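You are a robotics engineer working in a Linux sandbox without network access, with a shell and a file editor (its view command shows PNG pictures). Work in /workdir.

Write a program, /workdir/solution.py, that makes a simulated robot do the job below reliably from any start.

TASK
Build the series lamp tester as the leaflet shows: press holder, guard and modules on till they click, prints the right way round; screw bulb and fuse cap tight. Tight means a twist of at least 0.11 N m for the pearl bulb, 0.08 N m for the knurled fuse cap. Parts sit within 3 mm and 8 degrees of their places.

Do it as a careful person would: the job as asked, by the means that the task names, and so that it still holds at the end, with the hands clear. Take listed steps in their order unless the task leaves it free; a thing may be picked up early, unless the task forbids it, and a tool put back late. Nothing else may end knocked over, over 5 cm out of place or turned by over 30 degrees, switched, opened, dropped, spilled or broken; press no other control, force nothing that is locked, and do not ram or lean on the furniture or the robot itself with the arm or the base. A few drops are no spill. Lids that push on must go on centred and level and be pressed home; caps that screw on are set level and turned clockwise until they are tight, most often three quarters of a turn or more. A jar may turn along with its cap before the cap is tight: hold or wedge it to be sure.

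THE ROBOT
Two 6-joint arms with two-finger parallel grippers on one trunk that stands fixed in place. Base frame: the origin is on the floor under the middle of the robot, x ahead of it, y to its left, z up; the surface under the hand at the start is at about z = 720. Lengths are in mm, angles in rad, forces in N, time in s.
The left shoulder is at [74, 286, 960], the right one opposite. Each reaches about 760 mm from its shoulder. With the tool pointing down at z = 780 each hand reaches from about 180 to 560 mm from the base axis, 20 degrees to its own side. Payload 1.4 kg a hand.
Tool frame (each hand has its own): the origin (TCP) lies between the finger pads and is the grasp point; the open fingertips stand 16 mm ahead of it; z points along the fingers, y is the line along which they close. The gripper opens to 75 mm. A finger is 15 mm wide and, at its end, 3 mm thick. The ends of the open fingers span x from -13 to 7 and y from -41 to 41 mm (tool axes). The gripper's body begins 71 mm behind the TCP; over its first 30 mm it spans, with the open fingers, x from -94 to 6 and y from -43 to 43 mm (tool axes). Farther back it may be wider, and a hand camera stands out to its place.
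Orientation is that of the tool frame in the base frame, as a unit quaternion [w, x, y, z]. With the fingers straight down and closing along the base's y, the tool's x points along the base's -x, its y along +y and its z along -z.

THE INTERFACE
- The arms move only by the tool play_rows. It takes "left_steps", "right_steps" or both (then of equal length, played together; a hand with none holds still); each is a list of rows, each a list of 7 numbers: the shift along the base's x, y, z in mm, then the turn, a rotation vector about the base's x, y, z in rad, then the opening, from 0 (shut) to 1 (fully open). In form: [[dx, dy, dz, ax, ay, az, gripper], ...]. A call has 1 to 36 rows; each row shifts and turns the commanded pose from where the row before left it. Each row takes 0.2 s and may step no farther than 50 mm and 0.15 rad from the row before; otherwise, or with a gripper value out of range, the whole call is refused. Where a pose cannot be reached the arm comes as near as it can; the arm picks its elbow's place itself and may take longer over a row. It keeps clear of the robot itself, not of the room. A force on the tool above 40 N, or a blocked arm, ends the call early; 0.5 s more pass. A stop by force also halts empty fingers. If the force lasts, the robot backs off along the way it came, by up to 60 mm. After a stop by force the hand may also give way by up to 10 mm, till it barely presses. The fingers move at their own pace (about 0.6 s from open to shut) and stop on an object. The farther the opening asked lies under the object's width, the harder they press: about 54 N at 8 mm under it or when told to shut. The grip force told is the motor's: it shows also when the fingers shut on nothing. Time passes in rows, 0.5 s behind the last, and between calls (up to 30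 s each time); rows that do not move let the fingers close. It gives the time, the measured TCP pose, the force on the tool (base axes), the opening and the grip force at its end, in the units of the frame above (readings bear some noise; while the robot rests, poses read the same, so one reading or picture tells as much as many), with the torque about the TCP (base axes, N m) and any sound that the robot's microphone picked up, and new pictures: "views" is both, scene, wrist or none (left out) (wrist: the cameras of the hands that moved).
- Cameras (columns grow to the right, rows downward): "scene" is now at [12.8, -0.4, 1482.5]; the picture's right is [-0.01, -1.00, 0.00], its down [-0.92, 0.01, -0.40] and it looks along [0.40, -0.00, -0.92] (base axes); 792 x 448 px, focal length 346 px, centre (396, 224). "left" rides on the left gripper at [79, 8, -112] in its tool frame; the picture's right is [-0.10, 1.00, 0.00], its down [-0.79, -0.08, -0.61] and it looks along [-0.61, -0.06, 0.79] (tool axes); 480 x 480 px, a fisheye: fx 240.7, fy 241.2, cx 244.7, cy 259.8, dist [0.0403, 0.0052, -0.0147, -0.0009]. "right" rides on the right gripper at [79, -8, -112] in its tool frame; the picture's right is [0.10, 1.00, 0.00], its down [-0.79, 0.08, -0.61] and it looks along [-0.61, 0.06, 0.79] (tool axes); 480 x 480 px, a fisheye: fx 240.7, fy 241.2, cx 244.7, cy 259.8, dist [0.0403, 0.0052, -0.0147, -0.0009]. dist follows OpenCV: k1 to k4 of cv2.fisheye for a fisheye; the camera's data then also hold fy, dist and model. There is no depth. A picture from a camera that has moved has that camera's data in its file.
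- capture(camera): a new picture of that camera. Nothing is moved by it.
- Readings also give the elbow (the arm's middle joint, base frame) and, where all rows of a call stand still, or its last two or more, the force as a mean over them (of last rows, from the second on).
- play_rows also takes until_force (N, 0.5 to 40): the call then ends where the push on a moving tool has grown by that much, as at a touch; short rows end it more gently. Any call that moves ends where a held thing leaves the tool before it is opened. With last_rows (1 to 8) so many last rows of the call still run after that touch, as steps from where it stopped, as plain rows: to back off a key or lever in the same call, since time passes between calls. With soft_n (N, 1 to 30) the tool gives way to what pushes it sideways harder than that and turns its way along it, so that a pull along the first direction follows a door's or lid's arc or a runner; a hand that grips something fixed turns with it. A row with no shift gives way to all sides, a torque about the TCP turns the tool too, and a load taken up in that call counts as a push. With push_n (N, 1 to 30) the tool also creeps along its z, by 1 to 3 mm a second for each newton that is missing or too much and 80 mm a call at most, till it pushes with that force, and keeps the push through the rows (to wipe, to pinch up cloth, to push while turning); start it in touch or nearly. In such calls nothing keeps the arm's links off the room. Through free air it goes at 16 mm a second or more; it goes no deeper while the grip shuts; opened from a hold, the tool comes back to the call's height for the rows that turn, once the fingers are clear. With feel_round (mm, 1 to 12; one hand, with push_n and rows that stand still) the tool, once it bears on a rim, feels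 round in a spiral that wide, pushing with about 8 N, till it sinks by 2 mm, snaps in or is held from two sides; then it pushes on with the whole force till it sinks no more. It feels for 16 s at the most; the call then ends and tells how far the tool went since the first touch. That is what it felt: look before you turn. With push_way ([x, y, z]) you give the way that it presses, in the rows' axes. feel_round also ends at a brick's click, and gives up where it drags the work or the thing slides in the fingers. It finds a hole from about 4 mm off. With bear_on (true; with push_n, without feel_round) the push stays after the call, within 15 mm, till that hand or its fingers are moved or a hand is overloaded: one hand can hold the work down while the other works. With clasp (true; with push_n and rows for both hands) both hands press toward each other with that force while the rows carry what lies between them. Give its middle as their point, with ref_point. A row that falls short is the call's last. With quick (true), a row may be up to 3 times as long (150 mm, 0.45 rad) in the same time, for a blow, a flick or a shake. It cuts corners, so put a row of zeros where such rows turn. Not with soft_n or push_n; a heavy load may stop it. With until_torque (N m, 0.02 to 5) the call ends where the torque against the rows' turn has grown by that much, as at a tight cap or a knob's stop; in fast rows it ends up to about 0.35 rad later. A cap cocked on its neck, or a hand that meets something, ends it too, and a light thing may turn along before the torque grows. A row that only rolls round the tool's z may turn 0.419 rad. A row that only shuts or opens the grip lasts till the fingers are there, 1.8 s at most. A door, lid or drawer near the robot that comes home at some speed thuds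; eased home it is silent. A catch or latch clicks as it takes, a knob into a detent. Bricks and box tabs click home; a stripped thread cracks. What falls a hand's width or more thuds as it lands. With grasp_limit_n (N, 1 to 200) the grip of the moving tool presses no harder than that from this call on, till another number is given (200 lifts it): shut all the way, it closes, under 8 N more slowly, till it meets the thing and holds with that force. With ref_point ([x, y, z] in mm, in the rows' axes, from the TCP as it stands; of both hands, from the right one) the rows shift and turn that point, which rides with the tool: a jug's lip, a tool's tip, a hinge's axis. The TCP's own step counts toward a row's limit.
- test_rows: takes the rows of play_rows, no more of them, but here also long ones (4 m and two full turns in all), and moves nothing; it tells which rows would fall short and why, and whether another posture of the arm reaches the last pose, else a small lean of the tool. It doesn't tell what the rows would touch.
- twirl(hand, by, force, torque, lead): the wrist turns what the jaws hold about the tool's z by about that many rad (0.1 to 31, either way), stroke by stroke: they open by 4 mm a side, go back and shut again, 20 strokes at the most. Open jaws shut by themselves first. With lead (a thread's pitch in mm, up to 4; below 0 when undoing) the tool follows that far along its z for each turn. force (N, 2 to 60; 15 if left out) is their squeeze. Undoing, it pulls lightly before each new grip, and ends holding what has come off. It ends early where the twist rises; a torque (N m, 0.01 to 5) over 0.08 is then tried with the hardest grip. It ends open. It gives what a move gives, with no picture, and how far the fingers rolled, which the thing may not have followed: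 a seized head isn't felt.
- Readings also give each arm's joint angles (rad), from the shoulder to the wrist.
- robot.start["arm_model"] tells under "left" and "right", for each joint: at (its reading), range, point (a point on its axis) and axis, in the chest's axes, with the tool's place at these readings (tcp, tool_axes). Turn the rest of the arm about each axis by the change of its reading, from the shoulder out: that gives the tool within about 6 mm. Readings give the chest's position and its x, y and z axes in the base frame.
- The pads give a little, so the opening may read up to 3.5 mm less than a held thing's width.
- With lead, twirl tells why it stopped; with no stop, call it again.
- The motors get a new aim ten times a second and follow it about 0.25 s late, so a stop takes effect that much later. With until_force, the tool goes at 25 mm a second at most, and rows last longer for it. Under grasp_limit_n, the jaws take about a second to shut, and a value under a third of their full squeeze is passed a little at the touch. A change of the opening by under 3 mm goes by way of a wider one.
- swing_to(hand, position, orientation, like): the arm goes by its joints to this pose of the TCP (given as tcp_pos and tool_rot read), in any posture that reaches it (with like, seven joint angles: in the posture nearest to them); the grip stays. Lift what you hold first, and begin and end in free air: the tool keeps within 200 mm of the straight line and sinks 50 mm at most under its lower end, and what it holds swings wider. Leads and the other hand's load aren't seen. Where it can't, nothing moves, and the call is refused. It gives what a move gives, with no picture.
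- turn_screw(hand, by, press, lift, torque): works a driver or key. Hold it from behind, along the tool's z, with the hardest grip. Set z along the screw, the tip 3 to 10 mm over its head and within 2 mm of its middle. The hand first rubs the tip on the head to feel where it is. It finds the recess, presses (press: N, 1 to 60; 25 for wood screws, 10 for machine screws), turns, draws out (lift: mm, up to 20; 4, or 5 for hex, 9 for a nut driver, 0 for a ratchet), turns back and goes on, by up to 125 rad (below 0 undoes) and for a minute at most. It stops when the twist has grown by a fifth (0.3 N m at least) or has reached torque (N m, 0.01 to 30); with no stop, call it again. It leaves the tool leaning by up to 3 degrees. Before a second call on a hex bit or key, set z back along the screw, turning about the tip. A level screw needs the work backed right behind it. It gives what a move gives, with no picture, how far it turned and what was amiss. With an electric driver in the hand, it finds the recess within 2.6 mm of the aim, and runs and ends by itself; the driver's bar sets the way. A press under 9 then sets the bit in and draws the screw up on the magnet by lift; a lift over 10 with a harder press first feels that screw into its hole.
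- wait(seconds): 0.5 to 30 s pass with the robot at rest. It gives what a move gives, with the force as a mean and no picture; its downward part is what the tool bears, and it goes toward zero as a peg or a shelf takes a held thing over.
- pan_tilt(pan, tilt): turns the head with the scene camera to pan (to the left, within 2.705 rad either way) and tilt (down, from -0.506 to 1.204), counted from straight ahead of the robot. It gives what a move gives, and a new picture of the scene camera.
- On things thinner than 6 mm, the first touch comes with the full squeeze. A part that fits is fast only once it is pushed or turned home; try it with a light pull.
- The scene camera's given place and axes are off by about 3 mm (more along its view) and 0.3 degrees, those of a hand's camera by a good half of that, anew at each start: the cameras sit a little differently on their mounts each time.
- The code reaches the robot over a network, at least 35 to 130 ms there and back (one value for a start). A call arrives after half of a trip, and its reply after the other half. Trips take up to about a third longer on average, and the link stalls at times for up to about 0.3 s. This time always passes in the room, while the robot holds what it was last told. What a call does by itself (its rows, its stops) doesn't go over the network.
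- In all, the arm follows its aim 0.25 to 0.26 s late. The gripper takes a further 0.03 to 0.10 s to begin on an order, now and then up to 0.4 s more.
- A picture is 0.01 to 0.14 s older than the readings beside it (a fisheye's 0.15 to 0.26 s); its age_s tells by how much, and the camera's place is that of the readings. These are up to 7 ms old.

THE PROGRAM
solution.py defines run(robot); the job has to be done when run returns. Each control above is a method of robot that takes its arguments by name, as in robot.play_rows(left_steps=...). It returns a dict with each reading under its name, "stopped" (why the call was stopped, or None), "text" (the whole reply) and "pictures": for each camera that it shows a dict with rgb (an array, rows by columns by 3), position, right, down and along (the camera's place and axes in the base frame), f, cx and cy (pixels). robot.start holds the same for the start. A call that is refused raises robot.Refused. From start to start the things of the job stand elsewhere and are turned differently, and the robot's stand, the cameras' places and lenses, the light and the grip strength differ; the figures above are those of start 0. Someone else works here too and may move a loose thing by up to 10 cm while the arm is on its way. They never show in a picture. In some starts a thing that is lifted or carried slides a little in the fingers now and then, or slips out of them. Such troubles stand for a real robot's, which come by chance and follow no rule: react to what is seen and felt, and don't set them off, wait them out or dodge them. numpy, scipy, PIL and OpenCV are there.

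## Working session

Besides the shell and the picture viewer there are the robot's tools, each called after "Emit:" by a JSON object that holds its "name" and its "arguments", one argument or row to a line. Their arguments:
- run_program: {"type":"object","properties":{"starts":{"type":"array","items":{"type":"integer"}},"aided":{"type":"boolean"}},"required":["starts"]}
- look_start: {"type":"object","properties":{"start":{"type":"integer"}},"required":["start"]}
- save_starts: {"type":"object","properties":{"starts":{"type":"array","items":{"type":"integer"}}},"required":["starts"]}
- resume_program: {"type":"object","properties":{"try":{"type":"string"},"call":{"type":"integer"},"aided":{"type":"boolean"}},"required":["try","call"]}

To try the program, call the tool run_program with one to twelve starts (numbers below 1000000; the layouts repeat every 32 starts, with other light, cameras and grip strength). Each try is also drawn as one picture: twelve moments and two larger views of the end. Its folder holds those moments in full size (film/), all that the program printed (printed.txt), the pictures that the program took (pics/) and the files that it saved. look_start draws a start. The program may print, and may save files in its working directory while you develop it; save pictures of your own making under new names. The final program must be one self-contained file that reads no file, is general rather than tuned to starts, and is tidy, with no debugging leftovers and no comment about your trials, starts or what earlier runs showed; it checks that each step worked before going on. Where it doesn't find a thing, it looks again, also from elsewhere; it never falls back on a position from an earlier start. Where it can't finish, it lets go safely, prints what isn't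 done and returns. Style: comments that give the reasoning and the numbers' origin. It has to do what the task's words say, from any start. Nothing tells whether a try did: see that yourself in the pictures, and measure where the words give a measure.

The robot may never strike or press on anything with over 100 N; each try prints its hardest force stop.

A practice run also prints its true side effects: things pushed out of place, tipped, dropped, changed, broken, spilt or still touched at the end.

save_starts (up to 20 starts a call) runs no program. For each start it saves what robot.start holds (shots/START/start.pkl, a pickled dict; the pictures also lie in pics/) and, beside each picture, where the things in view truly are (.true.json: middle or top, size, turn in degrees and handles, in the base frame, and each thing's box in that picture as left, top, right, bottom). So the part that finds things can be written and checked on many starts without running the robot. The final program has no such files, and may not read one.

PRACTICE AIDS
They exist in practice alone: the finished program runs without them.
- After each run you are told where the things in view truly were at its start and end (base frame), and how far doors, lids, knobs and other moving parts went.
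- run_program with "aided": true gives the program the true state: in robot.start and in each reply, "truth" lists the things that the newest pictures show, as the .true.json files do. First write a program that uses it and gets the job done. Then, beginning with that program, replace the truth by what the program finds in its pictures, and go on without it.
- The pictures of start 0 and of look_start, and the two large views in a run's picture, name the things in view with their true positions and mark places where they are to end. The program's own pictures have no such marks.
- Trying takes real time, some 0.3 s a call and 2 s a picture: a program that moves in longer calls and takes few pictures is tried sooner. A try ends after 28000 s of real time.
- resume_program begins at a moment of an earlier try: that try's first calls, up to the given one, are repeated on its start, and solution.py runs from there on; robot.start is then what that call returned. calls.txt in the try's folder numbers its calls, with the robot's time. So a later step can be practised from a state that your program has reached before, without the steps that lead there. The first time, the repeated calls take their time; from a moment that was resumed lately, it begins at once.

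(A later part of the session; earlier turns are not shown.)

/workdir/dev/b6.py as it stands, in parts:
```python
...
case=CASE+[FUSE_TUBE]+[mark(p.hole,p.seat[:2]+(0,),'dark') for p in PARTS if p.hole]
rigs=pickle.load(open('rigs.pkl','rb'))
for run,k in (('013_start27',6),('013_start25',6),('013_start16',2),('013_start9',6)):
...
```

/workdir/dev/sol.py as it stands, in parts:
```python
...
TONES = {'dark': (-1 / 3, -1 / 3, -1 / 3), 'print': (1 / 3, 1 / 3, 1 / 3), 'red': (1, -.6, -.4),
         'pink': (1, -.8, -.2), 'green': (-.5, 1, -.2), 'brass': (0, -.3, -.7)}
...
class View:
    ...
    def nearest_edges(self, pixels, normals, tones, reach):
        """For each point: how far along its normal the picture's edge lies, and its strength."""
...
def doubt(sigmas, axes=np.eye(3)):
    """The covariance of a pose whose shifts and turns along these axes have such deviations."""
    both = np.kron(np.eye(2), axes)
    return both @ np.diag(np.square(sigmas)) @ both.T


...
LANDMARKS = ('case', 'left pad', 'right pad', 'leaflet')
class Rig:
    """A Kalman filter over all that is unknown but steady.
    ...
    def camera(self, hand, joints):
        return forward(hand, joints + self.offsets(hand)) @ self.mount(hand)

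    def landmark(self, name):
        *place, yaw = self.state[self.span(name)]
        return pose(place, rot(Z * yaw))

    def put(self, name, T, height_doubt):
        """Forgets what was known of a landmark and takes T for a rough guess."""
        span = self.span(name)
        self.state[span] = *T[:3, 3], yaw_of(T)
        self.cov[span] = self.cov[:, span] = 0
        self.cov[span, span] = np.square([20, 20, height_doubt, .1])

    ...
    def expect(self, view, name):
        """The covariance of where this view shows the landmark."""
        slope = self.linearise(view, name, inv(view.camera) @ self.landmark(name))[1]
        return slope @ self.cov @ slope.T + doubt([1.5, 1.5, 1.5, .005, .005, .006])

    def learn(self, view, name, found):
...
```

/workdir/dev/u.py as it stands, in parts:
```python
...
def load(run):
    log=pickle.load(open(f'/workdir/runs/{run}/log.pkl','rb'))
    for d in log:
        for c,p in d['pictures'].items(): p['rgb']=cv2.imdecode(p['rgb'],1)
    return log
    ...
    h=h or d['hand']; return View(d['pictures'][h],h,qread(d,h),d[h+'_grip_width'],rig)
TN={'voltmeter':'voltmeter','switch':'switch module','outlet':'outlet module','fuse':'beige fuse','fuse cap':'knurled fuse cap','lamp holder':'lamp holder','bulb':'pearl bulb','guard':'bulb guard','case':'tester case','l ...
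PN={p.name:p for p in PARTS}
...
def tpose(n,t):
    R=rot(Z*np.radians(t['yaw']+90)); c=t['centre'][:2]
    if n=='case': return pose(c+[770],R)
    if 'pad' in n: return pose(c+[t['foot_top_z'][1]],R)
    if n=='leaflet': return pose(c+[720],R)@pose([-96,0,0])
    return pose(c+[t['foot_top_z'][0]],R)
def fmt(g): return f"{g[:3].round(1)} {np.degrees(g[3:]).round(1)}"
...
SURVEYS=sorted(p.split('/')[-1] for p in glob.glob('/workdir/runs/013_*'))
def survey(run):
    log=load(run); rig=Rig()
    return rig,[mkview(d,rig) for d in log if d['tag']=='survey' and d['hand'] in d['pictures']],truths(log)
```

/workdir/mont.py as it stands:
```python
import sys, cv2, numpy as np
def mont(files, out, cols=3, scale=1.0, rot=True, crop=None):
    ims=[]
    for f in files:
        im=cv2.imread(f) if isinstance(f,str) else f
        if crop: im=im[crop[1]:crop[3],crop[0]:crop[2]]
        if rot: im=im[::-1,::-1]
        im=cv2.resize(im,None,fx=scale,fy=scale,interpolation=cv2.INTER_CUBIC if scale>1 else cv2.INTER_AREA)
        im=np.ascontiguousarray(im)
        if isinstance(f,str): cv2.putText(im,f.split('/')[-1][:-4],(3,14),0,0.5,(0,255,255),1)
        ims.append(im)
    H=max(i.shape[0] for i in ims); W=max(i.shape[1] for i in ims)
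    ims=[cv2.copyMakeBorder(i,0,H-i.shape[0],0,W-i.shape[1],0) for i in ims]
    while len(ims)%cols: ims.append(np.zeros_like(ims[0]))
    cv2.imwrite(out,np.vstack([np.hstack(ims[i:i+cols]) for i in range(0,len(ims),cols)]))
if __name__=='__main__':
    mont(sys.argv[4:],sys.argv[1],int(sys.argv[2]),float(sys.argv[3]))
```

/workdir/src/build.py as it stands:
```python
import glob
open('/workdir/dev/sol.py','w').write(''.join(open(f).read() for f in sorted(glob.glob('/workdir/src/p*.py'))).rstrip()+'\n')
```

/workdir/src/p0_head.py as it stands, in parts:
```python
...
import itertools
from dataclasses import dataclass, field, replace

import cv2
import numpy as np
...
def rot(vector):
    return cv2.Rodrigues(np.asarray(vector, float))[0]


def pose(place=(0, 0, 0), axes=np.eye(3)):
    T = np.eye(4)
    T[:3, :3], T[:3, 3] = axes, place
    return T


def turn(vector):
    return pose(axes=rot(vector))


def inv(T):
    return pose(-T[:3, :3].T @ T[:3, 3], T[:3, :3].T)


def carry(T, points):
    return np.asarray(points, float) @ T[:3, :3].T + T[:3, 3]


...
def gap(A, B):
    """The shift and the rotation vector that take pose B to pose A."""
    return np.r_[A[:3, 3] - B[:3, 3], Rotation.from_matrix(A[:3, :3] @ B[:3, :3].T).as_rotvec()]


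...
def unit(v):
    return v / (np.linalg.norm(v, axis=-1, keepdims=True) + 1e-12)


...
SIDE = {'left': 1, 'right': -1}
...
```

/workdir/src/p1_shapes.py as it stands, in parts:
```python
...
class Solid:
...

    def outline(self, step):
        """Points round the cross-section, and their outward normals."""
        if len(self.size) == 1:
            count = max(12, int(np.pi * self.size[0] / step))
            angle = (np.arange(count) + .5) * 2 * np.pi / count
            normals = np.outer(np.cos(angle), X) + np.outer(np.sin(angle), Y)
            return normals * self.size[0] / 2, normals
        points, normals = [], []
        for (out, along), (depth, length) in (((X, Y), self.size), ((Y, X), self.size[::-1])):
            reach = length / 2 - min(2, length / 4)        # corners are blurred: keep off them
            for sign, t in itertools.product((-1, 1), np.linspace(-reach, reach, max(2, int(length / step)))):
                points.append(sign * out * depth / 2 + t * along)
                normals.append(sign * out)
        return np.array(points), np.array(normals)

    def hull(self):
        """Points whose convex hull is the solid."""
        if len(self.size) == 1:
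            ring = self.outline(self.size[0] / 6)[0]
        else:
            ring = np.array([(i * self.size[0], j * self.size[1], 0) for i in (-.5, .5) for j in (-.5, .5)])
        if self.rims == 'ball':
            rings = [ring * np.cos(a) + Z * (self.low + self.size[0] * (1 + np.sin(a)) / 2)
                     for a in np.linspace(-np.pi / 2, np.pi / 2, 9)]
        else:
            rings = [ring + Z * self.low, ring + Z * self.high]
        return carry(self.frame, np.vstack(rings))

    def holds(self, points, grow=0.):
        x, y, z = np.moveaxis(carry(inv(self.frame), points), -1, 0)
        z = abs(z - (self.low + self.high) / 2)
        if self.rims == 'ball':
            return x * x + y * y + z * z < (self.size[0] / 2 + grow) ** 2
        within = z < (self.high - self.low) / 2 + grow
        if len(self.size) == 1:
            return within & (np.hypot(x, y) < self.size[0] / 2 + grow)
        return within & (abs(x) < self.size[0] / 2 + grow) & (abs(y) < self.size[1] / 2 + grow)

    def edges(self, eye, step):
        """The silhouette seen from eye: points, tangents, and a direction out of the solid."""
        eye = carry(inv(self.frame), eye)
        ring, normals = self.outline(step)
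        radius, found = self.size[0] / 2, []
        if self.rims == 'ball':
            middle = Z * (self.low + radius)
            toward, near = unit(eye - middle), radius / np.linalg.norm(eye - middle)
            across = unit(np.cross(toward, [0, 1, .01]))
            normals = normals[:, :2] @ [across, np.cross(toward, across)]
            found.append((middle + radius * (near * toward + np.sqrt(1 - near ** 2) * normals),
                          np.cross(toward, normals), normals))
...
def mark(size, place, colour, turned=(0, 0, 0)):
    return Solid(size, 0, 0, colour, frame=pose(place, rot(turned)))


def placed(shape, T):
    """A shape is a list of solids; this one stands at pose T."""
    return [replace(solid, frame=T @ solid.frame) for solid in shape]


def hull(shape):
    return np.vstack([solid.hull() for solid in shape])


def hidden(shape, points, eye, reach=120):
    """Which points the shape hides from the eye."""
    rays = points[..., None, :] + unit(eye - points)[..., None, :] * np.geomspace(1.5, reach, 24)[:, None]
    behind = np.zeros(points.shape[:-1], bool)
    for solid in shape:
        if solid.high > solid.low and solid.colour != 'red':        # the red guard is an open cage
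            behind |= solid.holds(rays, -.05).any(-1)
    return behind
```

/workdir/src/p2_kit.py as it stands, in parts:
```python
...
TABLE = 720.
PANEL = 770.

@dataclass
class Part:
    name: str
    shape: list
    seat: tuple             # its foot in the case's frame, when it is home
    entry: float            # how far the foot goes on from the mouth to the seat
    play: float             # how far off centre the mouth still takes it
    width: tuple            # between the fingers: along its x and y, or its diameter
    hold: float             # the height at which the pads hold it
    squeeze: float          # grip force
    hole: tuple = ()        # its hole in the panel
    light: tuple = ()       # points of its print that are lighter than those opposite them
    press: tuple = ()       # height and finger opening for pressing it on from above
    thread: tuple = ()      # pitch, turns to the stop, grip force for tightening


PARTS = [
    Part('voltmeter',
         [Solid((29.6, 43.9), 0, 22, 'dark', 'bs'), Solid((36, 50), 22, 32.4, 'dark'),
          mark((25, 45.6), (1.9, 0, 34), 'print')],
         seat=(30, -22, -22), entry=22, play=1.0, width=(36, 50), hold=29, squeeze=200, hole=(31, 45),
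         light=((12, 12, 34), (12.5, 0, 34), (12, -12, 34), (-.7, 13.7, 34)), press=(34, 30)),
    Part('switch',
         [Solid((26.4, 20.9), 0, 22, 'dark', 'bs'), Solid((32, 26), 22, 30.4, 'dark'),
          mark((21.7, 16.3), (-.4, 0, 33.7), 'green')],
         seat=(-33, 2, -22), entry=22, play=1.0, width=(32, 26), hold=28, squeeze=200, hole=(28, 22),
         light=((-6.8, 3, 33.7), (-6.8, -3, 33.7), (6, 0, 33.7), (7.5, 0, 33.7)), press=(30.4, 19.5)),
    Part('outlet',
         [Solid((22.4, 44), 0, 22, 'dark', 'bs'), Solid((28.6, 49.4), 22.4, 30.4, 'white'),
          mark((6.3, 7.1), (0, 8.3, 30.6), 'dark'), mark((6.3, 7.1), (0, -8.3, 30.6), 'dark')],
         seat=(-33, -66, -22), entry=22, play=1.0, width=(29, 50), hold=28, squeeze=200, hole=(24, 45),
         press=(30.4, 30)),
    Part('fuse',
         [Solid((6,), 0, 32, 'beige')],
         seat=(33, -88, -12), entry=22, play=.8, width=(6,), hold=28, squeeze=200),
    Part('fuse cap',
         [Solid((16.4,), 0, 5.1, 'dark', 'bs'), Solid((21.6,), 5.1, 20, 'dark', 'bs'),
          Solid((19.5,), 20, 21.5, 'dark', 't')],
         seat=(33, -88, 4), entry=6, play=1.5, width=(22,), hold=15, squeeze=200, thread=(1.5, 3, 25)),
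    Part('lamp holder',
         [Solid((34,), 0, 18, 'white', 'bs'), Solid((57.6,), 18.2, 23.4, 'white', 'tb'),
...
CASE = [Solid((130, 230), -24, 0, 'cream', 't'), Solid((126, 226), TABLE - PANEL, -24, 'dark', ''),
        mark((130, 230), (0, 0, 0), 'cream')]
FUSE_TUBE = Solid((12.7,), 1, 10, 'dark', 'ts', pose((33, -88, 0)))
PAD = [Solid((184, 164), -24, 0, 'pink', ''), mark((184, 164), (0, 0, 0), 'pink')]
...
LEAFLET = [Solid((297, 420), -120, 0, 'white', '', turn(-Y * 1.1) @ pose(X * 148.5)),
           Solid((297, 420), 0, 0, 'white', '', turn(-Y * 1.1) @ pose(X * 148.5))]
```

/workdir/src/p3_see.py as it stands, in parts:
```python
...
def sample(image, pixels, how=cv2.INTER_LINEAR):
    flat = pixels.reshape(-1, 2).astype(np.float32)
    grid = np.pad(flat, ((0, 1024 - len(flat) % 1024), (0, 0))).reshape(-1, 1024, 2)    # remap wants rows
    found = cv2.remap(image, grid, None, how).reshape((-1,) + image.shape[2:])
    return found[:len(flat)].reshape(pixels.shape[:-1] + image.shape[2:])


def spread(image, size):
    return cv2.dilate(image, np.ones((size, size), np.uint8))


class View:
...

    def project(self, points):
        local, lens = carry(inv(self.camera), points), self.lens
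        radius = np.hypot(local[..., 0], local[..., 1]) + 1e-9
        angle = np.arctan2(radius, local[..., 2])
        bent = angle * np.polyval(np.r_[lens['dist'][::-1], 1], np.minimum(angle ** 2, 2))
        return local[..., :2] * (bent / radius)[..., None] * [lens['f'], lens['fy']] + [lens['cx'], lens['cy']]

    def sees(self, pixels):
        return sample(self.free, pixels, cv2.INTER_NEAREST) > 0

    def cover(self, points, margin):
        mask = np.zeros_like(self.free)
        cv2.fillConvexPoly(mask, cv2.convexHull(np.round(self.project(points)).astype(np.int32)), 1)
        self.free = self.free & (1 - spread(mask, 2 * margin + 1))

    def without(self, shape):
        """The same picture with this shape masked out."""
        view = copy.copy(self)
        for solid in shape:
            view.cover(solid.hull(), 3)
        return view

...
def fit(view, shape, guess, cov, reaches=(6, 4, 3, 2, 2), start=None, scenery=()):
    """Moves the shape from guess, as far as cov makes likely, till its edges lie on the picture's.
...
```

View /workdir/v/a.png

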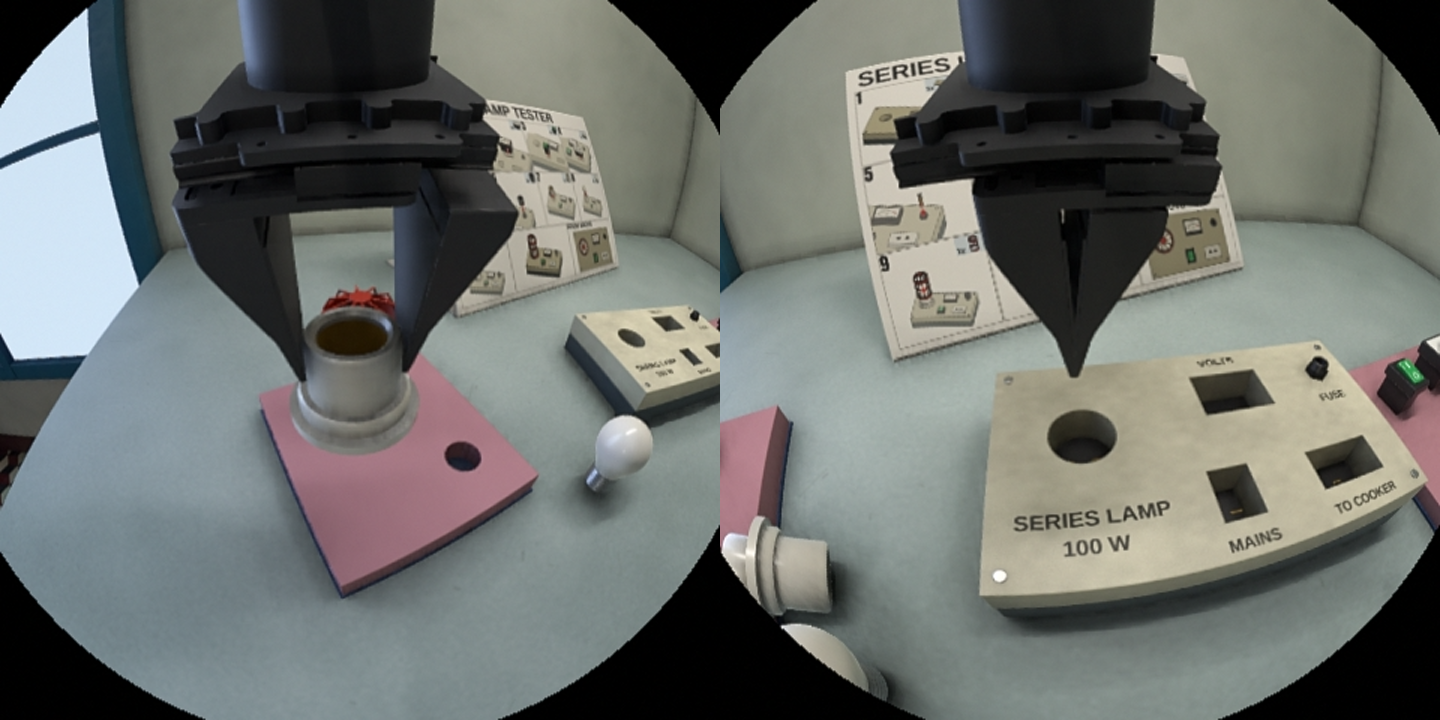

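```bash
cd /workdir/src; python3 - <<'E'
import re
s=open('p1_shapes.py').read()
old=s[s.index("    def outline(self, step):"):s.index("    def hull(self):")]
s=s.replace(old,'')
s=s.replace('''@dataclass
class Solid:''','''def outline(size, step):
    """Points round a circle (one size) or a rectangle (two), and their outward normals."""
    if len(size) == 1:
        count = max(12, int(np.pi * size[0] / step))
        angle = (np.arange(count) + .5) * 2 * np.pi / count
        normals = np.outer(np.cos(angle), X) + np.outer(np.sin(angle), Y)
        return normals * size[0] / 2, normals
    sides = []
    for out, along, (depth, length) in ((X, Y, size), (-X, Y, size), (Y, X, size[::-1]), (-Y, X, size[::-1])):
        reach = length / 2 - min(2, length / 4)                     # corners are blurred: keep off them
        row = np.outer(np.linspace(-reach, reach, max(2, int(length / step))), along)
        sides.append((row + out * depth / 2, 0 * row + out))
    return np.concatenate(sides, 1)


@dataclass
class Solid:''')
s=s.replace("self.outline(self.size[0] / 6)[0]","outline(self.size, self.size[0] / 6)[0]").replace("self.outline(step)","outline(self.size, step)")
old=s[s.index("    def holds(self"):s.index("    def edges(self")]
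s=s.replace(old,'''    def distance(self, points):
        """About how far outside the solid the points lie; negative inside."""
        local = (points - self.frame[:3, 3]) @ self.frame[:3, :3]
        x, y, z = local[..., 0], local[..., 1], local[..., 2] - (self.low + self.high) / 2
        if self.rims == 'ball':
            return np.sqrt(x * x + y * y + z * z) - self.size[0] / 2
        if len(self.size) == 1:
            across = np.hypot(x, y) - self.size[0] / 2
        else:
            across = np.maximum(abs(x) - self.size[0] / 2, abs(y) - self.size[1] / 2)
        return np.maximum(across, abs(z) - (self.high - self.low) / 2)

''')
old=s[s.index("def hidden("):]
s=s.replace(old,'''def distance(shape, points):
    nearest = np.full(points.shape[:-1], np.inf)
    for solid in shape:
        if solid.high > solid.low:
            nearest = np.minimum(nearest, solid.distance(points))
    return nearest


def hidden(shape, points, eye):
    """Which points the shape hides from the eye.  The red guard is an open cage and hides none."""
    rays = points[..., None, :] + unit(eye - points)[..., None, :] * np.geomspace(1.5, 120, 24)[:, None]
    return (distance([solid for solid in shape if solid.colour != 'red'], rays) < -.05).any(-1)


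''')
open('p1_shapes.py','w').write(s)

s=open('p2_kit.py').read()
s=s.replace('''    thread: tuple = ()      # pitch, turns to the stop, grip force for tightening
''','''    thread: tuple = ()      # pitch, turns to the stop, grip force for tightening
    sunk: float = 0         # how deep it may stand in a hole of its pad

    @property
    def middle(self):
        return Z * max(solid.high for solid in self.shape) / 2

    @property
    def symmetry(self):
        """The turns about its own axis that make no difference to it."""
        count = 24 if len(self.width) == 1 else 1 if self.light else 2
        return np.array([turn(Z * 2 * np.pi * k / count) for k in range(count)])

    def rests(self):
        """The poses in which it can lie on a level surface with its middle over the origin; upright first."""
        points, found = hull(self.shape) - self.middle, {}
        tilts = np.radians(np.arange(0, 360, 2))
        for axis in (Y, X)[:len(self.width)]:
            heights = np.array([-carry(turn(axis * tilt), points)[:, 2].min() for tilt in tilts])
            stable = heights == ndimage.minimum_filter(heights, 15, mode='wrap')
            stable[0] = True
            for tilt, height in zip(tilts[stable], heights[stable]):
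                if tilt <= np.pi or len(self.width) == 2:
                    T = pose(Z * height) @ turn(axis * tilt) @ pose(-self.middle)
                    found.setdefault(tuple(T[2, :3].round(1)), T)
        return list(found.values())
''')
s=s.replace("width=(6,), hold=28, squeeze=200)","width=(6,), hold=28, squeeze=200, sunk=13)")
open('p2_kit.py','w').write(s)

s=open('p3_see.py').read()
s=s.replace('''    def project(self, points):''','''    @cached_property
    def shades(self):
        """Logarithms of lightness, of red over green, and of blue over green."""
        red, green, blue = cv2.split(np.log(self.rgb + 6))
        return np.dstack([(red + green + blue) / 3, red - green, blue - green])

    def colours(self, table):
        """Masks of the kit's colours.  They are judged against the table's shade, which cancels the camera's cast."""
        light, red, blue = cv2.split(self.shades - table)
        pale, dark = (light > -.6) & (red < .3), (light < -.4) & (abs(red) < .35)
        masks = {'dark': dark, 'white': pale, 'metal': red < .3, 'print': pale, 'red': red > .55,
                 'green': (red < -.1) | (light > 0), 'brass': dark | (blue < -.2), 'beige': (blue < .03) | dark,
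                 'pink': (red > .25) & (red < .6) & (blue > -.02), 'cream': (red - blue > .12) & pale}
        return {name: mask.astype(np.uint8) for name, mask in masks.items()}

    @cached_property
    def strokes(self):
        """For eight directions of the normal: how well an edge like that passes by each pixel."""
        tones = (800 * np.log(self.rgb + 20)).astype(np.float32)
        slopes = [cv2.Sobel(tones, cv2.CV_32F, *order, scale=1 / 8) for order in ((1, 0), (0, 1))]
        strongest = np.hypot(*slopes).argmax(2)[..., None]
        dx, dy = (np.take_along_axis(slope, strongest, 2)[..., 0] for slope in slopes)
        # An edge rises by 3 % a pixel somewhere; grain stays under half of that.
        edge = (cv2.Canny(dx.astype(np.int16), dy.astype(np.int16), 14, 26, L2gradient=True) > 0) * self.free
        return np.array([cv2.GaussianBlur(spread(edge * np.cos(np.arctan2(dy, dx) - k * np.pi / 8) ** 4, 3), (0, 0), .7)
                         for k in range(8)])

    def project(self, points):''')
s=s.replace('''def spread(image, size):
    return cv2.dilate(image, np.ones((size, size), np.uint8))''','''def spread(image, size):
    return cv2.dilate(image.astype(np.float32), np.ones((size, size), np.uint8))''')
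s=s.replace("self.free = self.free & (1 - spread(mask, 2 * margin + 1))","self.free = self.free * (spread(mask, 2 * margin + 1) == 0)")
s=s.replace('''        view = copy.copy(self)
        for solid''','''        view = copy.copy(self)
        for solid''')
s+='''def grid(xs, ys, z=0.):
    return np.stack(np.meshgrid(xs, ys, [z], indexing='ij'), -1)[:, :, 0].astype(float)


'''
open('p3_see.py','w').write(s)
s=open('p0_head.py').read()
s=s.replace("from dataclasses import dataclass, field, replace\n","from dataclasses import dataclass, field, replace\nfrom functools import cached_property\n")
open('p0_head.py','w').write(s)
E
cat > p5_bench.py <<'E'
# --------------------------------------------------------------------------------- the bench

class Bench:
    """What is known of the things on the table, and the ways of finding them in pictures."""

    def __init__(self):
        self.rig = Rig()
        self.table_shade = {}       # for each hand's camera
        self.found = []             # the landmarks that have been seen
        self.fitted = []            # the parts that are in the case
        self.loose = {}             # the poses of the other parts, by name

    def shape(self, landmark):
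        if landmark != 'case':
            return LEAFLET if landmark == 'leaflet' else PAD
        shape = CASE + [FUSE_TUBE]
        for part in PARTS:
            if part in self.fitted:
                shape += placed(part.shape, pose(part.seat))
            elif part.hole:
                shape.append(mark(part.hole, part.seat[:2] + (0,), 'dark'))
        return shape

    def fixtures(self, but=None):
        return [solid for name in self.found if name != but for solid in placed(self.shape(name), self.rig.landmark(name))]

    def parts(self, but=None):
        return [solid for part in PARTS if part.name in self.loose and part is not but
                for solid in placed(part.shape, self.loose[part.name])]

    def seat(self, part):
        return self.rig.landmark('case') @ pose(part.seat)

    def floor(self, points):
        """The height of the table, pad or panel under each point."""
        height = np.full(points.shape[:-1], TABLE)
        for name in set(self.found) - {'leaflet'}:
            T = self.rig.landmark(name)
            height[self.shape(name)[0].distance(carry(inv(T), points) * [1, 1, 0] - Z) < 0] = T[2, 3]
        return height

    def sight(self, view, name, least=.4):
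        """Fits a landmark near where it is expected and learns from it.  None if it isn't seen there."""
        view.camera = self.rig.camera(view.hand, view.joints)
        shape, guess, cov = self.shape(name), self.rig.landmark(name), self.rig.expect(view, name)
        view = view.without(self.parts())
        scenery = self.fixtures(but=name)
        if view.sees(view.edges(shape, guess, scenery)[1]).sum() < least * len(view.edges(shape, guess)[1]) + 20:
            return None
        shifts = [np.arange(-n, n + 1) * 14 for n in np.minimum(np.sqrt(np.diag(cov)[:2]) // 6, 3)]     # the fit draws in 7 mm
        best = max((fit(view, shape, guess, cov, (10, 7, 5, 3, 2), pose(shift) @ guess, scenery)
                    for shift in grid(*shifts).reshape(-1, 3)), key=lambda found: found.score)
        if best.score < .75:
            return None
        self.rig.learn(view, name, best)
        return best

    def rough_place(self, views, masks, name, places, yaws):
        """The pose at which the landmark's face best covers the masks, with a margin round it that doesn't."""
        def votes(points):
            pixels = [view.project(points) for view in views]
            return sum(view.sees(p) * (2. * sample(mask, p, cv2.INTER_NEAREST) - 1) for view, mask, p in zip(views, masks, pixels))
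        face = self.shape(name)[0]
        inside = carry(face.frame, grid(*(np.linspace(-.42, .42, 6) * size for size in face.size)).reshape(-1, 3))
        margin = carry(face.frame, outline(np.add(face.size, 40), sum(face.size) / 14)[0])
        places = places[votes(places + inside.mean(0)) > 0]
        if not len(places):
            return None
        merits = np.array([votes(places[:, None] + carry(turn(Z * yaw), inside)).mean(1)
                           - votes(places[:, None] + carry(turn(Z * yaw), margin)).mean(1) for yaw in yaws])
        yaw, place = np.unravel_index(merits.argmax(), merits.shape)
        return pose(places[place], rot(Z * yaws[yaw]))

    def find_landmarks(self, views):
        """Finds the case, the pads beside it and the leaflet behind it, and calibrates the arms on them."""
        for hand in set(SIDE) - set(self.table_shade):
            pixels = [(view, view.project(grid(range(250, 700, 10), range(-480, 481, 10), TABLE)))
                      for view in views if view.hand == hand]
            self.table_shade[hand] = np.median(np.vstack([sample(view.shades, p)[view.sees(p)] for view, p in pixels]), 0)
        self.found = []
        for name in LANDMARKS:
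            x, y, _ = self.rig.landmark('case')[:3, 3]
            xs, ys, height, yaws = {
                'case': ((330, 720), (-350, 350), PANEL, range(-45, 46, 5)),
                'left pad': ((280, 720), (y + 150, 600), TABLE + 20, range(-85, 91, 7)),
                'right pad': ((280, 720), (-600, y - 150), TABLE + 20, range(-85, 91, 7)),
                'leaflet': ((x + 70, x + 350), (y - 300, y + 300), TABLE, range(-24, 25, 4))}[name]
            if name == 'leaflet':           # it has the wall's colour, but is full of drawings
                masks = [spread(view.strokes.max(0) > .5, 15) for view in views]
                open_views = [view.without(self.fixtures()) for view in views]
            else:
                masks = [view.colours(self.table_shade[view.hand])[self.shape(name)[0].colour] for view in views]
                open_views = views
            places = grid(np.arange(*xs, 12), np.arange(*ys, 12), height).reshape(-1, 3)
            T = self.rough_place(open_views, masks, name, places, np.radians(yaws))
            if T is None:
                continue
            self.rig.put(name, T, 5 if 'pad' in name else .2)
            # The fullest views come first; the others get a second turn once those have narrowed things down.
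            waiting = sorted(views, key=lambda view: -view.sees(view.edges(self.shape(name), T)[1]).sum())
            for least in (.6, .35):
                waiting = [view for view in waiting if not self.sight(view, name, least)]
            if len(waiting) < len(views):
                self.found.append(name)
            for view in views:
                view.camera = self.rig.camera(view.hand, view.joints)

    def busy_spots(self, views):
        """The places, 36 mm apart, where every view shows edges that no known thing accounts for."""
        points = grid(np.arange(200, 776, 3), np.arange(-576, 576, 3))
        points[..., 2] = self.floor(points) + 8
        known, seen, busy = self.fixtures() + self.parts(), 0, 0
        for view in views:
            pixels, eye = view.project(points), view.camera[:3, 3]
            clear = view.sees(pixels) & (np.linalg.norm(points - eye, axis=-1) < 480)
            clear[clear] = ~hidden(self.fixtures(), points[clear], eye)
            seen += clear
            busy += clear * sample(spread(view.strokes.max(0) > .5, 9), pixels, cv2.INTER_NEAREST)
        active = (busy > .7 * seen) & (distance(known, points) > 0)
        if 'leaflet' in self.found:
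            behind = carry(inv(self.rig.landmark('leaflet')), points)
            active &= (behind[..., 0] < -6) | (abs(behind[..., 1]) > 216)
        tiles = np.unique(np.c_[np.argwhere(active) // 12, points[active][:, 2] - 8], axis=0, return_counts=True)
        return [np.array([216.5 + 36 * i, -559.5 + 36 * j, z]) for (i, j, z), count in zip(*tiles) if count > 3]

    def match(self, views, colours, part, rest, spot):
        """Slides the part's edges about a spot, in the three nearest views.  The best merit and pose."""
        shifts = grid(*[np.arange(-22, 23, 2)] * 2).reshape(-1, 3)
        T, total, weight = pose(spot) @ rest, 0, 0
        for view, masks in zip(views, colours):
            _, pixels, normals, names = view.edges(part.shape, T, view.scenery)
            if len(pixels) < 8:
                continue
            middle = carry(T, part.middle)
            moved = pixels + (view.project(middle + shifts) - view.project(middle))[:, None]
            column, row = np.moveaxis(np.clip(moved.round(), 0, 479).astype(int), -1, 0)
            inner = np.clip((moved - 1.5 * normals).round(), 0, 479).astype(int)
            way = np.round(np.arctan2(normals[:, 1], normals[:, 0]) * 8 / np.pi).astype(int) % 8
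            tint = np.zeros(row.shape)
            for name in set(names):
                pick = names == name
                tint[:, pick] = masks[name][inner[:, pick, 1], inner[:, pick, 0]]
            total += np.sum(view.strokes[way, row, column] * tint * view.free[row, column], 1) / len(pixels)
            weight += view.free[row, column].mean(1)
        merit = total / (weight + .25) * (abs(self.floor(spot + shifts) - spot[2]) < 1)
        return merit.max(), pose(shifts[merit.argmax()]) @ T

    def candidates(self, views, parts, tumbled=False, near=None):
        """Where the parts may be, best first: (merit, part, pose)."""
        colours = {view: {name: spread(mask, 3) for name, mask in view.colours(self.table_shade[view.hand]).items()} for view in views}
        found = []
        for spot in self.busy_spots(views):
            if near is not None and np.linalg.norm((spot - near)[:2]) > 200:
                continue
            if spot[2] == self.rig.landmark('case')[2, 3] and not tumbled:
                continue
            scenery = [solid for solid in self.fixtures() + self.parts() if solid.distance(spot) < 80]
            best = [view for view in views if view.sees(view.project(spot + 15 * Z))
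                    and not hidden(scenery, spot + 15 * Z, view.camera[:3, 3])]
            best = sorted(best, key=lambda view: np.linalg.norm(view.camera[:3, 3] - spot))[:3]
            for view in best:
                view.scenery = scenery
            for part in parts:
                rests = part.rests() if tumbled else part.rests()[:1]
                if part.sunk and spot[2] > TABLE:
                    rests.append(pose(-Z * part.sunk))
                poses = [turn(Z * yaw) @ rest for rest in rests for yaw in np.radians(
                    np.arange(0, 360 / (len(part.symmetry) if abs(rest[2, 2]) > .99 else 1), 10 if len(part.width) == 2 else 15))]
                merit, T = max((self.match(best, [colours[view] for view in best], part, rest, spot) for rest in poses), key=lambda m: m[0])
                found.append((merit, part, T))
        return sorted(found, key=lambda entry: -entry[0])


E
python3 - <<'E'
s=open('/workdir/src/p2_kit.py').read()
s=s.replace("@dataclass\nclass Part","@dataclass(eq=False)\nclass Part")
open('/workdir/src/p2_kit.py','w').write(s)
E
python3 build.py; cd ../dev; cat > c1.py <<'E'
from u import *
for p in PARTS: print(p.name,[ (np.degrees(np.arccos(T[2,2])).round(),T[2,3].round(1)) for T in p.rests()])
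out={}
for run in SURVEYS:
    t0=time.time(); rig,views,tr=survey(run); b=Bench(); b.rig=rig
    old=b.sight; line=[]
    def sight(v,n,l):
        f=old(v,n,l); 
        if f: line.append(f'{n[:3]}{views.index(v)}:{f.score:.2f}')
        return f
    b.sight=sight; b.find_landmarks(views); del b.sight
    print(run,round(time.time()-t0,1),b.found,*line)
    D=tpose('case',tr['case'])@inv(rig.landmark('case'))
    print('    ',fmt(gap(rig.landmark('case'),tpose('case',tr['case']))),*[n+' '+fmt(gap(D@rig.landmark(n),tpose(n,tr[n]))) for n in b.found[1:] if n in tr])
    out[run]=b
pickle.dump(out,open('benches.pkl','wb'))
E
python3 c1.py
```

```text
voltmeter [(np.float64(0.0), np.float64(0.0)), (np.float64(82.0), np.float64(14.8)), (np.float64(180.0), np.float64(34.0)), (np.float64(82.0), np.float64(14.8)), (np.float64(82.0), np.float64(21.7)), (np.float64(82.0), np.float64(21.7))]
switch [(np.float64(0.0), np.float64(0.0)), (np.float64(82.0), np.float64(13.1)), (np.float64(180.0), np.float64(33.7)), (np.float64(82.0), np.float64(13.1)), (np.float64(84.0), np.float64(10.6)), (np.float64(84.0), np.float64(10.6))]
outlet [(np.float64(0.0), np.float64(0.0)), (np.float64(82.0), np.float64(11.1)), (np.float64(180.0), np.float64(30.6)), (np.float64(82.0), np.float64(11.1)), (np.float64(84.0), np.float64(22.2)), (np.float64(84.0), np.float64(22.2))]
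fuse [(np.float64(0.0), np.float64(0.0)), (np.float64(90.0), np.float64(3.0)), (np.float64(180.0), np.float64(32.0))]
fuse cap [(np.float64(0.0), np.float64(0.0)), (np.float64(90.0), np.float64(10.6)), (np.float64(180.0), np.float64(21.5))]
lamp holder [(np.float64(0.0), np.float64(0.0)), (np.float64(58.0), np.float64(14.4)), (np.float64(104.0), np.float64(33.2)), (np.float64(180.0), np.float64(58.0))]
bulb [(np.float64(0.0), np.float64(-1.7)), (np.float64(80.0), np.float64(12.6))]
guard [(np.float64(0.0), np.float64(0.0)), (np.float64(90.0), np.float64(26.9)), (np.float64(180.0), np.float64(101.0))]
013_start0 16.1 ['case', 'left pad', 'right pad', 'leaflet'] cas6:0.97 cas2:0.98 cas7:1.00 cas3:0.98 cas5:1.00 cas4:0.98 lef4:0.81 lef5:0.86 lef7:0.84 rig1:1.00 rig2:1.00 rig3:0.82 rig0:0.91 lea5:0.83 lea1:0.79
     [-1.4 -1.1  0.2] [ 0.   0.  -0.3] left pad [-0.8  2.  -5.3] [0.  0.  0.4] right pad [ 0.7 -1.4 -5.1] [ 0.   0.  -0.3] leaflet [ 4.4  0.2 -0.2] [0.  0.  0.1]
013_start10 21.9 ['case', 'left pad', 'right pad', 'leaflet'] cas6:0.94 cas2:0.99 cas3:1.00 cas7:0.99 lef5:0.96 lef4:0.90 lef6:0.80 lef2:0.92 rig1:1.00 rig3:0.93 rig7:0.84 rig6:0.95 rig2:0.92 rig0:0.93 lea1:0.99 lea6:0.97
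     [ 1.7 -0.1  0.2] [0.  0.  0.2] left pad [ 1.1  4.8 -6.6] [0. 0. 0.] right pad [ 1.5 -1.3 -4.8] [ 0.   0.  -0.2] leaflet [ 9.3  7.  -0.3] [0.  0.  0.7]
013_start11 14.3 ['case', 'left pad', 'right pad', 'leaflet'] cas2:0.99 cas6:0.95 cas3:1.00 cas7:1.00 cas5:1.00 cas1:0.99 cas4:1.00 lef5:0.89 lef2:0.86 lef4:1.00 lef3:0.84 lef6:0.86 lef7:0.83 rig1:0.95 rig2:0.95 rig6:0.93 rig0:0.90 rig3:0.91 rig7:0.93 lea1:0.86
     [-0.9  9.   0. ] [0.  0.  0.9] left pad [ 1.8  3.7 -3.6] [0.  0.  0.2] right pad [ 2.3 -3.1 -4.2] [0.  0.  0.3] leaflet [  5.5 -13.4  -0. ] [0.  0.  0.3]
013_start13 13.6 ['case', 'left pad', 'right pad'] cas2:1.00 cas6:1.00 cas1:1.00 cas0:1.00 cas3:1.00 cas7:1.00 lef5:0.92 lef6:0.89 lef7:0.96 rig1:1.00 rig0:0.92 rig7:0.78 rig2:0.82 rig6:0.91 rig3:0.85
     [-0.5 -4.8  0.1] [ 0.   0.  -0.5] left pad [ 0.8  2.7 -8. ] [0.  0.  0.4] right pad [ 0.4 -2.8 -4.5] [0.  0.  0.1]
013_start14 12.5 ['case', 'left pad', 'right pad', 'leaflet'] cas2:0.99 cas6:1.00 cas3:1.00 cas7:1.00 lef4:0.93 lef7:0.79 rig0:0.96 rig3:0.95 rig7:0.96 rig1:0.94 rig6:1.00 lea6:0.99 lea5:0.84
     [ 2.3 -3.   0.6] [ 0.  0. -0.] left pad [-2.9 10.5 -4.4] [0.  0.  0.1] right pad [-0.  -3.5 -3.1] [ 0.   0.  -0.1] leaflet [14.3  5.4 -1.1] [0.  0.  0.1]
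013_start16 16.6 ['case', 'left pad', 'right pad', 'leaflet'] cas2:0.99 cas6:1.00 cas7:1.00 lef4:0.78 lef5:0.82 rig0:0.90 rig1:1.00 lea2:0.97 lea6:0.76
     [ 2.1  2.  -0.1] [0.  0.  0.3] left pad [ 3.8 -3.6 -6.9] [0.  0.  0.1] right pad [-23.   -5.2 -13.5] [0.  0.  0.2] leaflet [3.3 1.6 0.2] [0.  0.  0.7]
013_start24 18.1 ['case', 'left pad', 'right pad', 'leaflet'] cas6:1.00 cas2:0.99 cas3:1.00 cas7:0.99 lef4:0.98 lef7:0.80 lef5:0.86 rig0:0.96 rig3:0.98 rig7:0.96 rig1:0.92 rig2:1.00 rig6:1.00 lea6:0.88 lea2:0.95 lea5:0.83
     [2.4 6.1 0.1] [0.  0.  0.8] left pad [-1.3  4.6 -6. ] [ 0.   0.  -0.3] right pad [ 1.1 -3.1 -5.2] [ 0.   0.  -0.3] leaflet [ 3.9  0.7 -0.2] [ 0.   0.  -0.4]
013_start25 17.9 ['case', 'left pad', 'right pad', 'leaflet'] cas2:0.99 cas3:1.00 cas7:1.00 cas0:0.99 lef4:0.88 lef7:0.84 rig0:0.97 rig7:0.89 rig1:1.00 rig3:0.88 rig2:0.98 lea2:0.99 lea1:0.87 lea5:0.99
     [ 1.6 -8.1  0.4] [ 0.   0.  -1.2] left pad [-2.4 -1.  -9.6] [0.  0.  0.5] right pad [ 0.7 -2.9 -4.2] [ 0.   0.  -0.6] leaflet [ 6.3 -2.3 -0.8] [ 0.  0. -0.]
013_start27 25.6 ['case', 'left pad', 'right pad', 'leaflet'] cas2:0.99 cas1:0.99 cas0:1.00 cas3:1.00 cas7:1.00 lef4:0.93 rig1:1.00 rig0:0.99 rig7:0.82 rig3:0.87 rig2:0.88 lea5:0.75
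     [-3.3  0.1  0.2] [ 0.   0.  -0.2] left pad [ -6.6 -15.9 -21. ] [0.  0.  0.2] right pad [ 1.8 -2.1 -4. ] [ 0.  0. -0.] leaflet [-23.8 -84.6  -0.4] [ 0.   0.  17.7]
013_start7 33.3 ['case', 'left pad', 'right pad'] cas6:0.94 cas2:0.99 cas3:1.00 cas7:1.00 lef5:0.93 lef4:0.99 rig1:1.00 rig3:0.90 rig6:0.95 rig2:1.00 rig0:0.93
     [ 3.4 -2.6  0. ] [0.  0.  0.2] left pad [ 5.6  0.5 -5.9] [ 0.   0.  -0.4] right pad [ 2.1 -2.4 -7.2] [ 0.   0.  -0.1]
013_start8 24.0 ['case', 'left pad', 'right pad', 'leaflet'] cas2:1.00 cas6:0.99 cas0:0.77 cas3:1.00 cas7:1.00 cas1:0.99 lef7:0.77 lef4:0.87 rig0:1.00 rig3:0.95 rig1:1.00 rig7:0.94 lea2:0.77 lea1:0.87 lea6:0.85 lea5:0.75
     [6.6 2.  0.2] [0.  0.  0.7] left pad [ 0.3  4.7 -4.2] [ 0.   0.  -0.2] right pad [ 1.3  1.  -3.2] [0.  0.  0.2] leaflet [ 5.7  0.6 -0.5] [ 0.   0.  -0.1]
013_start9 18.6 ['case', 'left pad', 'right pad'] cas2:1.00 cas1:1.00 cas0:0.97 lef6:0.95 lef4:0.83 lef2:0.84 lef7:0.80 rig1:0.85 rig3:0.77 rig2:0.76
     [-6.2  4.1  0. ] [0.  0.  0.8] left pad [0.  2.1 0.4] [0.  0.  0.3] right pad [ 2.4 -0.6 -5.2] [ 0.   0.  -0.2]
```

```bash
cd /workdir/dev; cat > c2.py <<'E'
from u import *
import sol
rigs=pickle.load(open('rigs.pkl','rb'))
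case=CASE+[FUSE_TUBE]+[mark(p.hole,p.seat[:2]+(0,),'dark') for p in PARTS if p.hole]
# residuals by side for the pads / leaflet with camera taken from the case in the same picture
R={}
for run in SURVEYS:
    _,views,tr=survey(run); rig=rigs[run]
    for v in views:
        v.camera=rig.camera(v.hand,v.joints); T=tpose('case',tr['case'])
        if v.sees(v.edges(case,T)[1]).mean()<.8: continue
        f=fit(v,case,T,doubt([5,5,5,.02,.02,.02]))
        if f.score<.9: continue
        v.camera=T@inv(f.pose)@v.camera
        for n in ('left pad','right pad'):
            P=tpose(n,tr[n]); pts,px,nr,c=v.edges(PAD,P); m=v.sees(px); pts,px,nr=pts[m],px[m],nr[m]
            if len(px)<60: continue
            off,g=v.nearest_edges(px,nr,np.tile(TONES['pink'],(len(px),1)),5); L=carry(inv(P),pts)
            for k,(ax,s,half) in enumerate(((0,1,92),(0,-1,92),(1,1,82),(1,-1,82))):
                m=(abs(L[:,ax]-s*half)<.01)&(g>8)
                if m.sum()>10:
                    sc=np.sum((v.project(pts[m]+P[:3,ax]*s)-px[m])*nr[m],1); R.setdefault((n,k),[]).append(np.median(off[m]/sc))
for k in sorted(R): print(k,len(R[k]),np.percentile(R[k],[25,50,75]))
E
python3 c2.py; cat > c3.py <<'E'
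from u import *
import cProfile,pstats
rig,views,tr=survey('013_start7'); b=Bench(); b.rig=rig
cProfile.run('b.find_landmarks(views)','/tmp/p'); pstats.Stats('/tmp/p').sort_stats('cumtime').print_stats(14)
E
python3 c3.py | tail -22 | cut -c1-150
```

```text
('left pad', 0) 13 [-2.02 -1.49 -1.26]
('left pad', 1) 8 [-2.19 -0.89  0.22]
('left pad', 2) 12 [-2.43 -2.29 -1.74]
('left pad', 3) 12 [-1.45 -1.12 -0.3 ]
('right pad', 0) 26 [-2.15 -1.9  -1.51]
('right pad', 1) 17 [-1.55 -0.8  -0.59]
('right pad', 2) 26 [-1.55 -1.12  0.22]
('right pad', 3) 21 [-3.33 -2.26 -1.53]
         4738374 function calls (4716309 primitive calls) in 40.239 seconds

   Ordered by: cumulative time
   List reduced from 277 to 14 due to restriction <14>

   ncalls  tottime  percall  cumtime  percall filename:lineno(function)
        1    0.000    0.000   40.240   40.240 {built-in method builtins.exec}
        1    0.001    0.001   40.240   40.240 <string>:1(<module>)
        1    0.008    0.008   40.239   40.239 /workdir/dev/sol.py:668(find_landmarks)
       55    0.007    0.000   31.918    0.580 /workdir/dev/sol.py:636(sight)
23788/1963    0.018    0.000   28.545    0.015 {built-in method builtins.max}
      386    0.013    0.000   28.540    0.074 /workdir/dev/sol.py:645(<genexpr>)
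      365    1.912    0.005   28.518    0.078 /workdir/dev/sol.py:486(fit)
     1967    0.609    0.000   12.957    0.007 /workdir/dev/sol.py:441(edges)
     1825    1.687    0.001    7.042    0.004 /workdir/dev/sol.py:456(nearest_edges)
    17455    0.406    0.000    6.571    0.000 /workdir/dev/sol.py:367(sample)
    12856    2.965    0.000    6.415    0.000 /workdir/dev/sol.py:419(project)
     3934    1.638    0.000    6.398    0.002 /workdir/dev/sol.py:247(hidden)
        4    0.080    0.020    5.047    1.262 /workdir/dev/sol.py:652(rough_place)
     2001    0.237    0.000    4.999    0.002 {built-in method builtins.sum}
```

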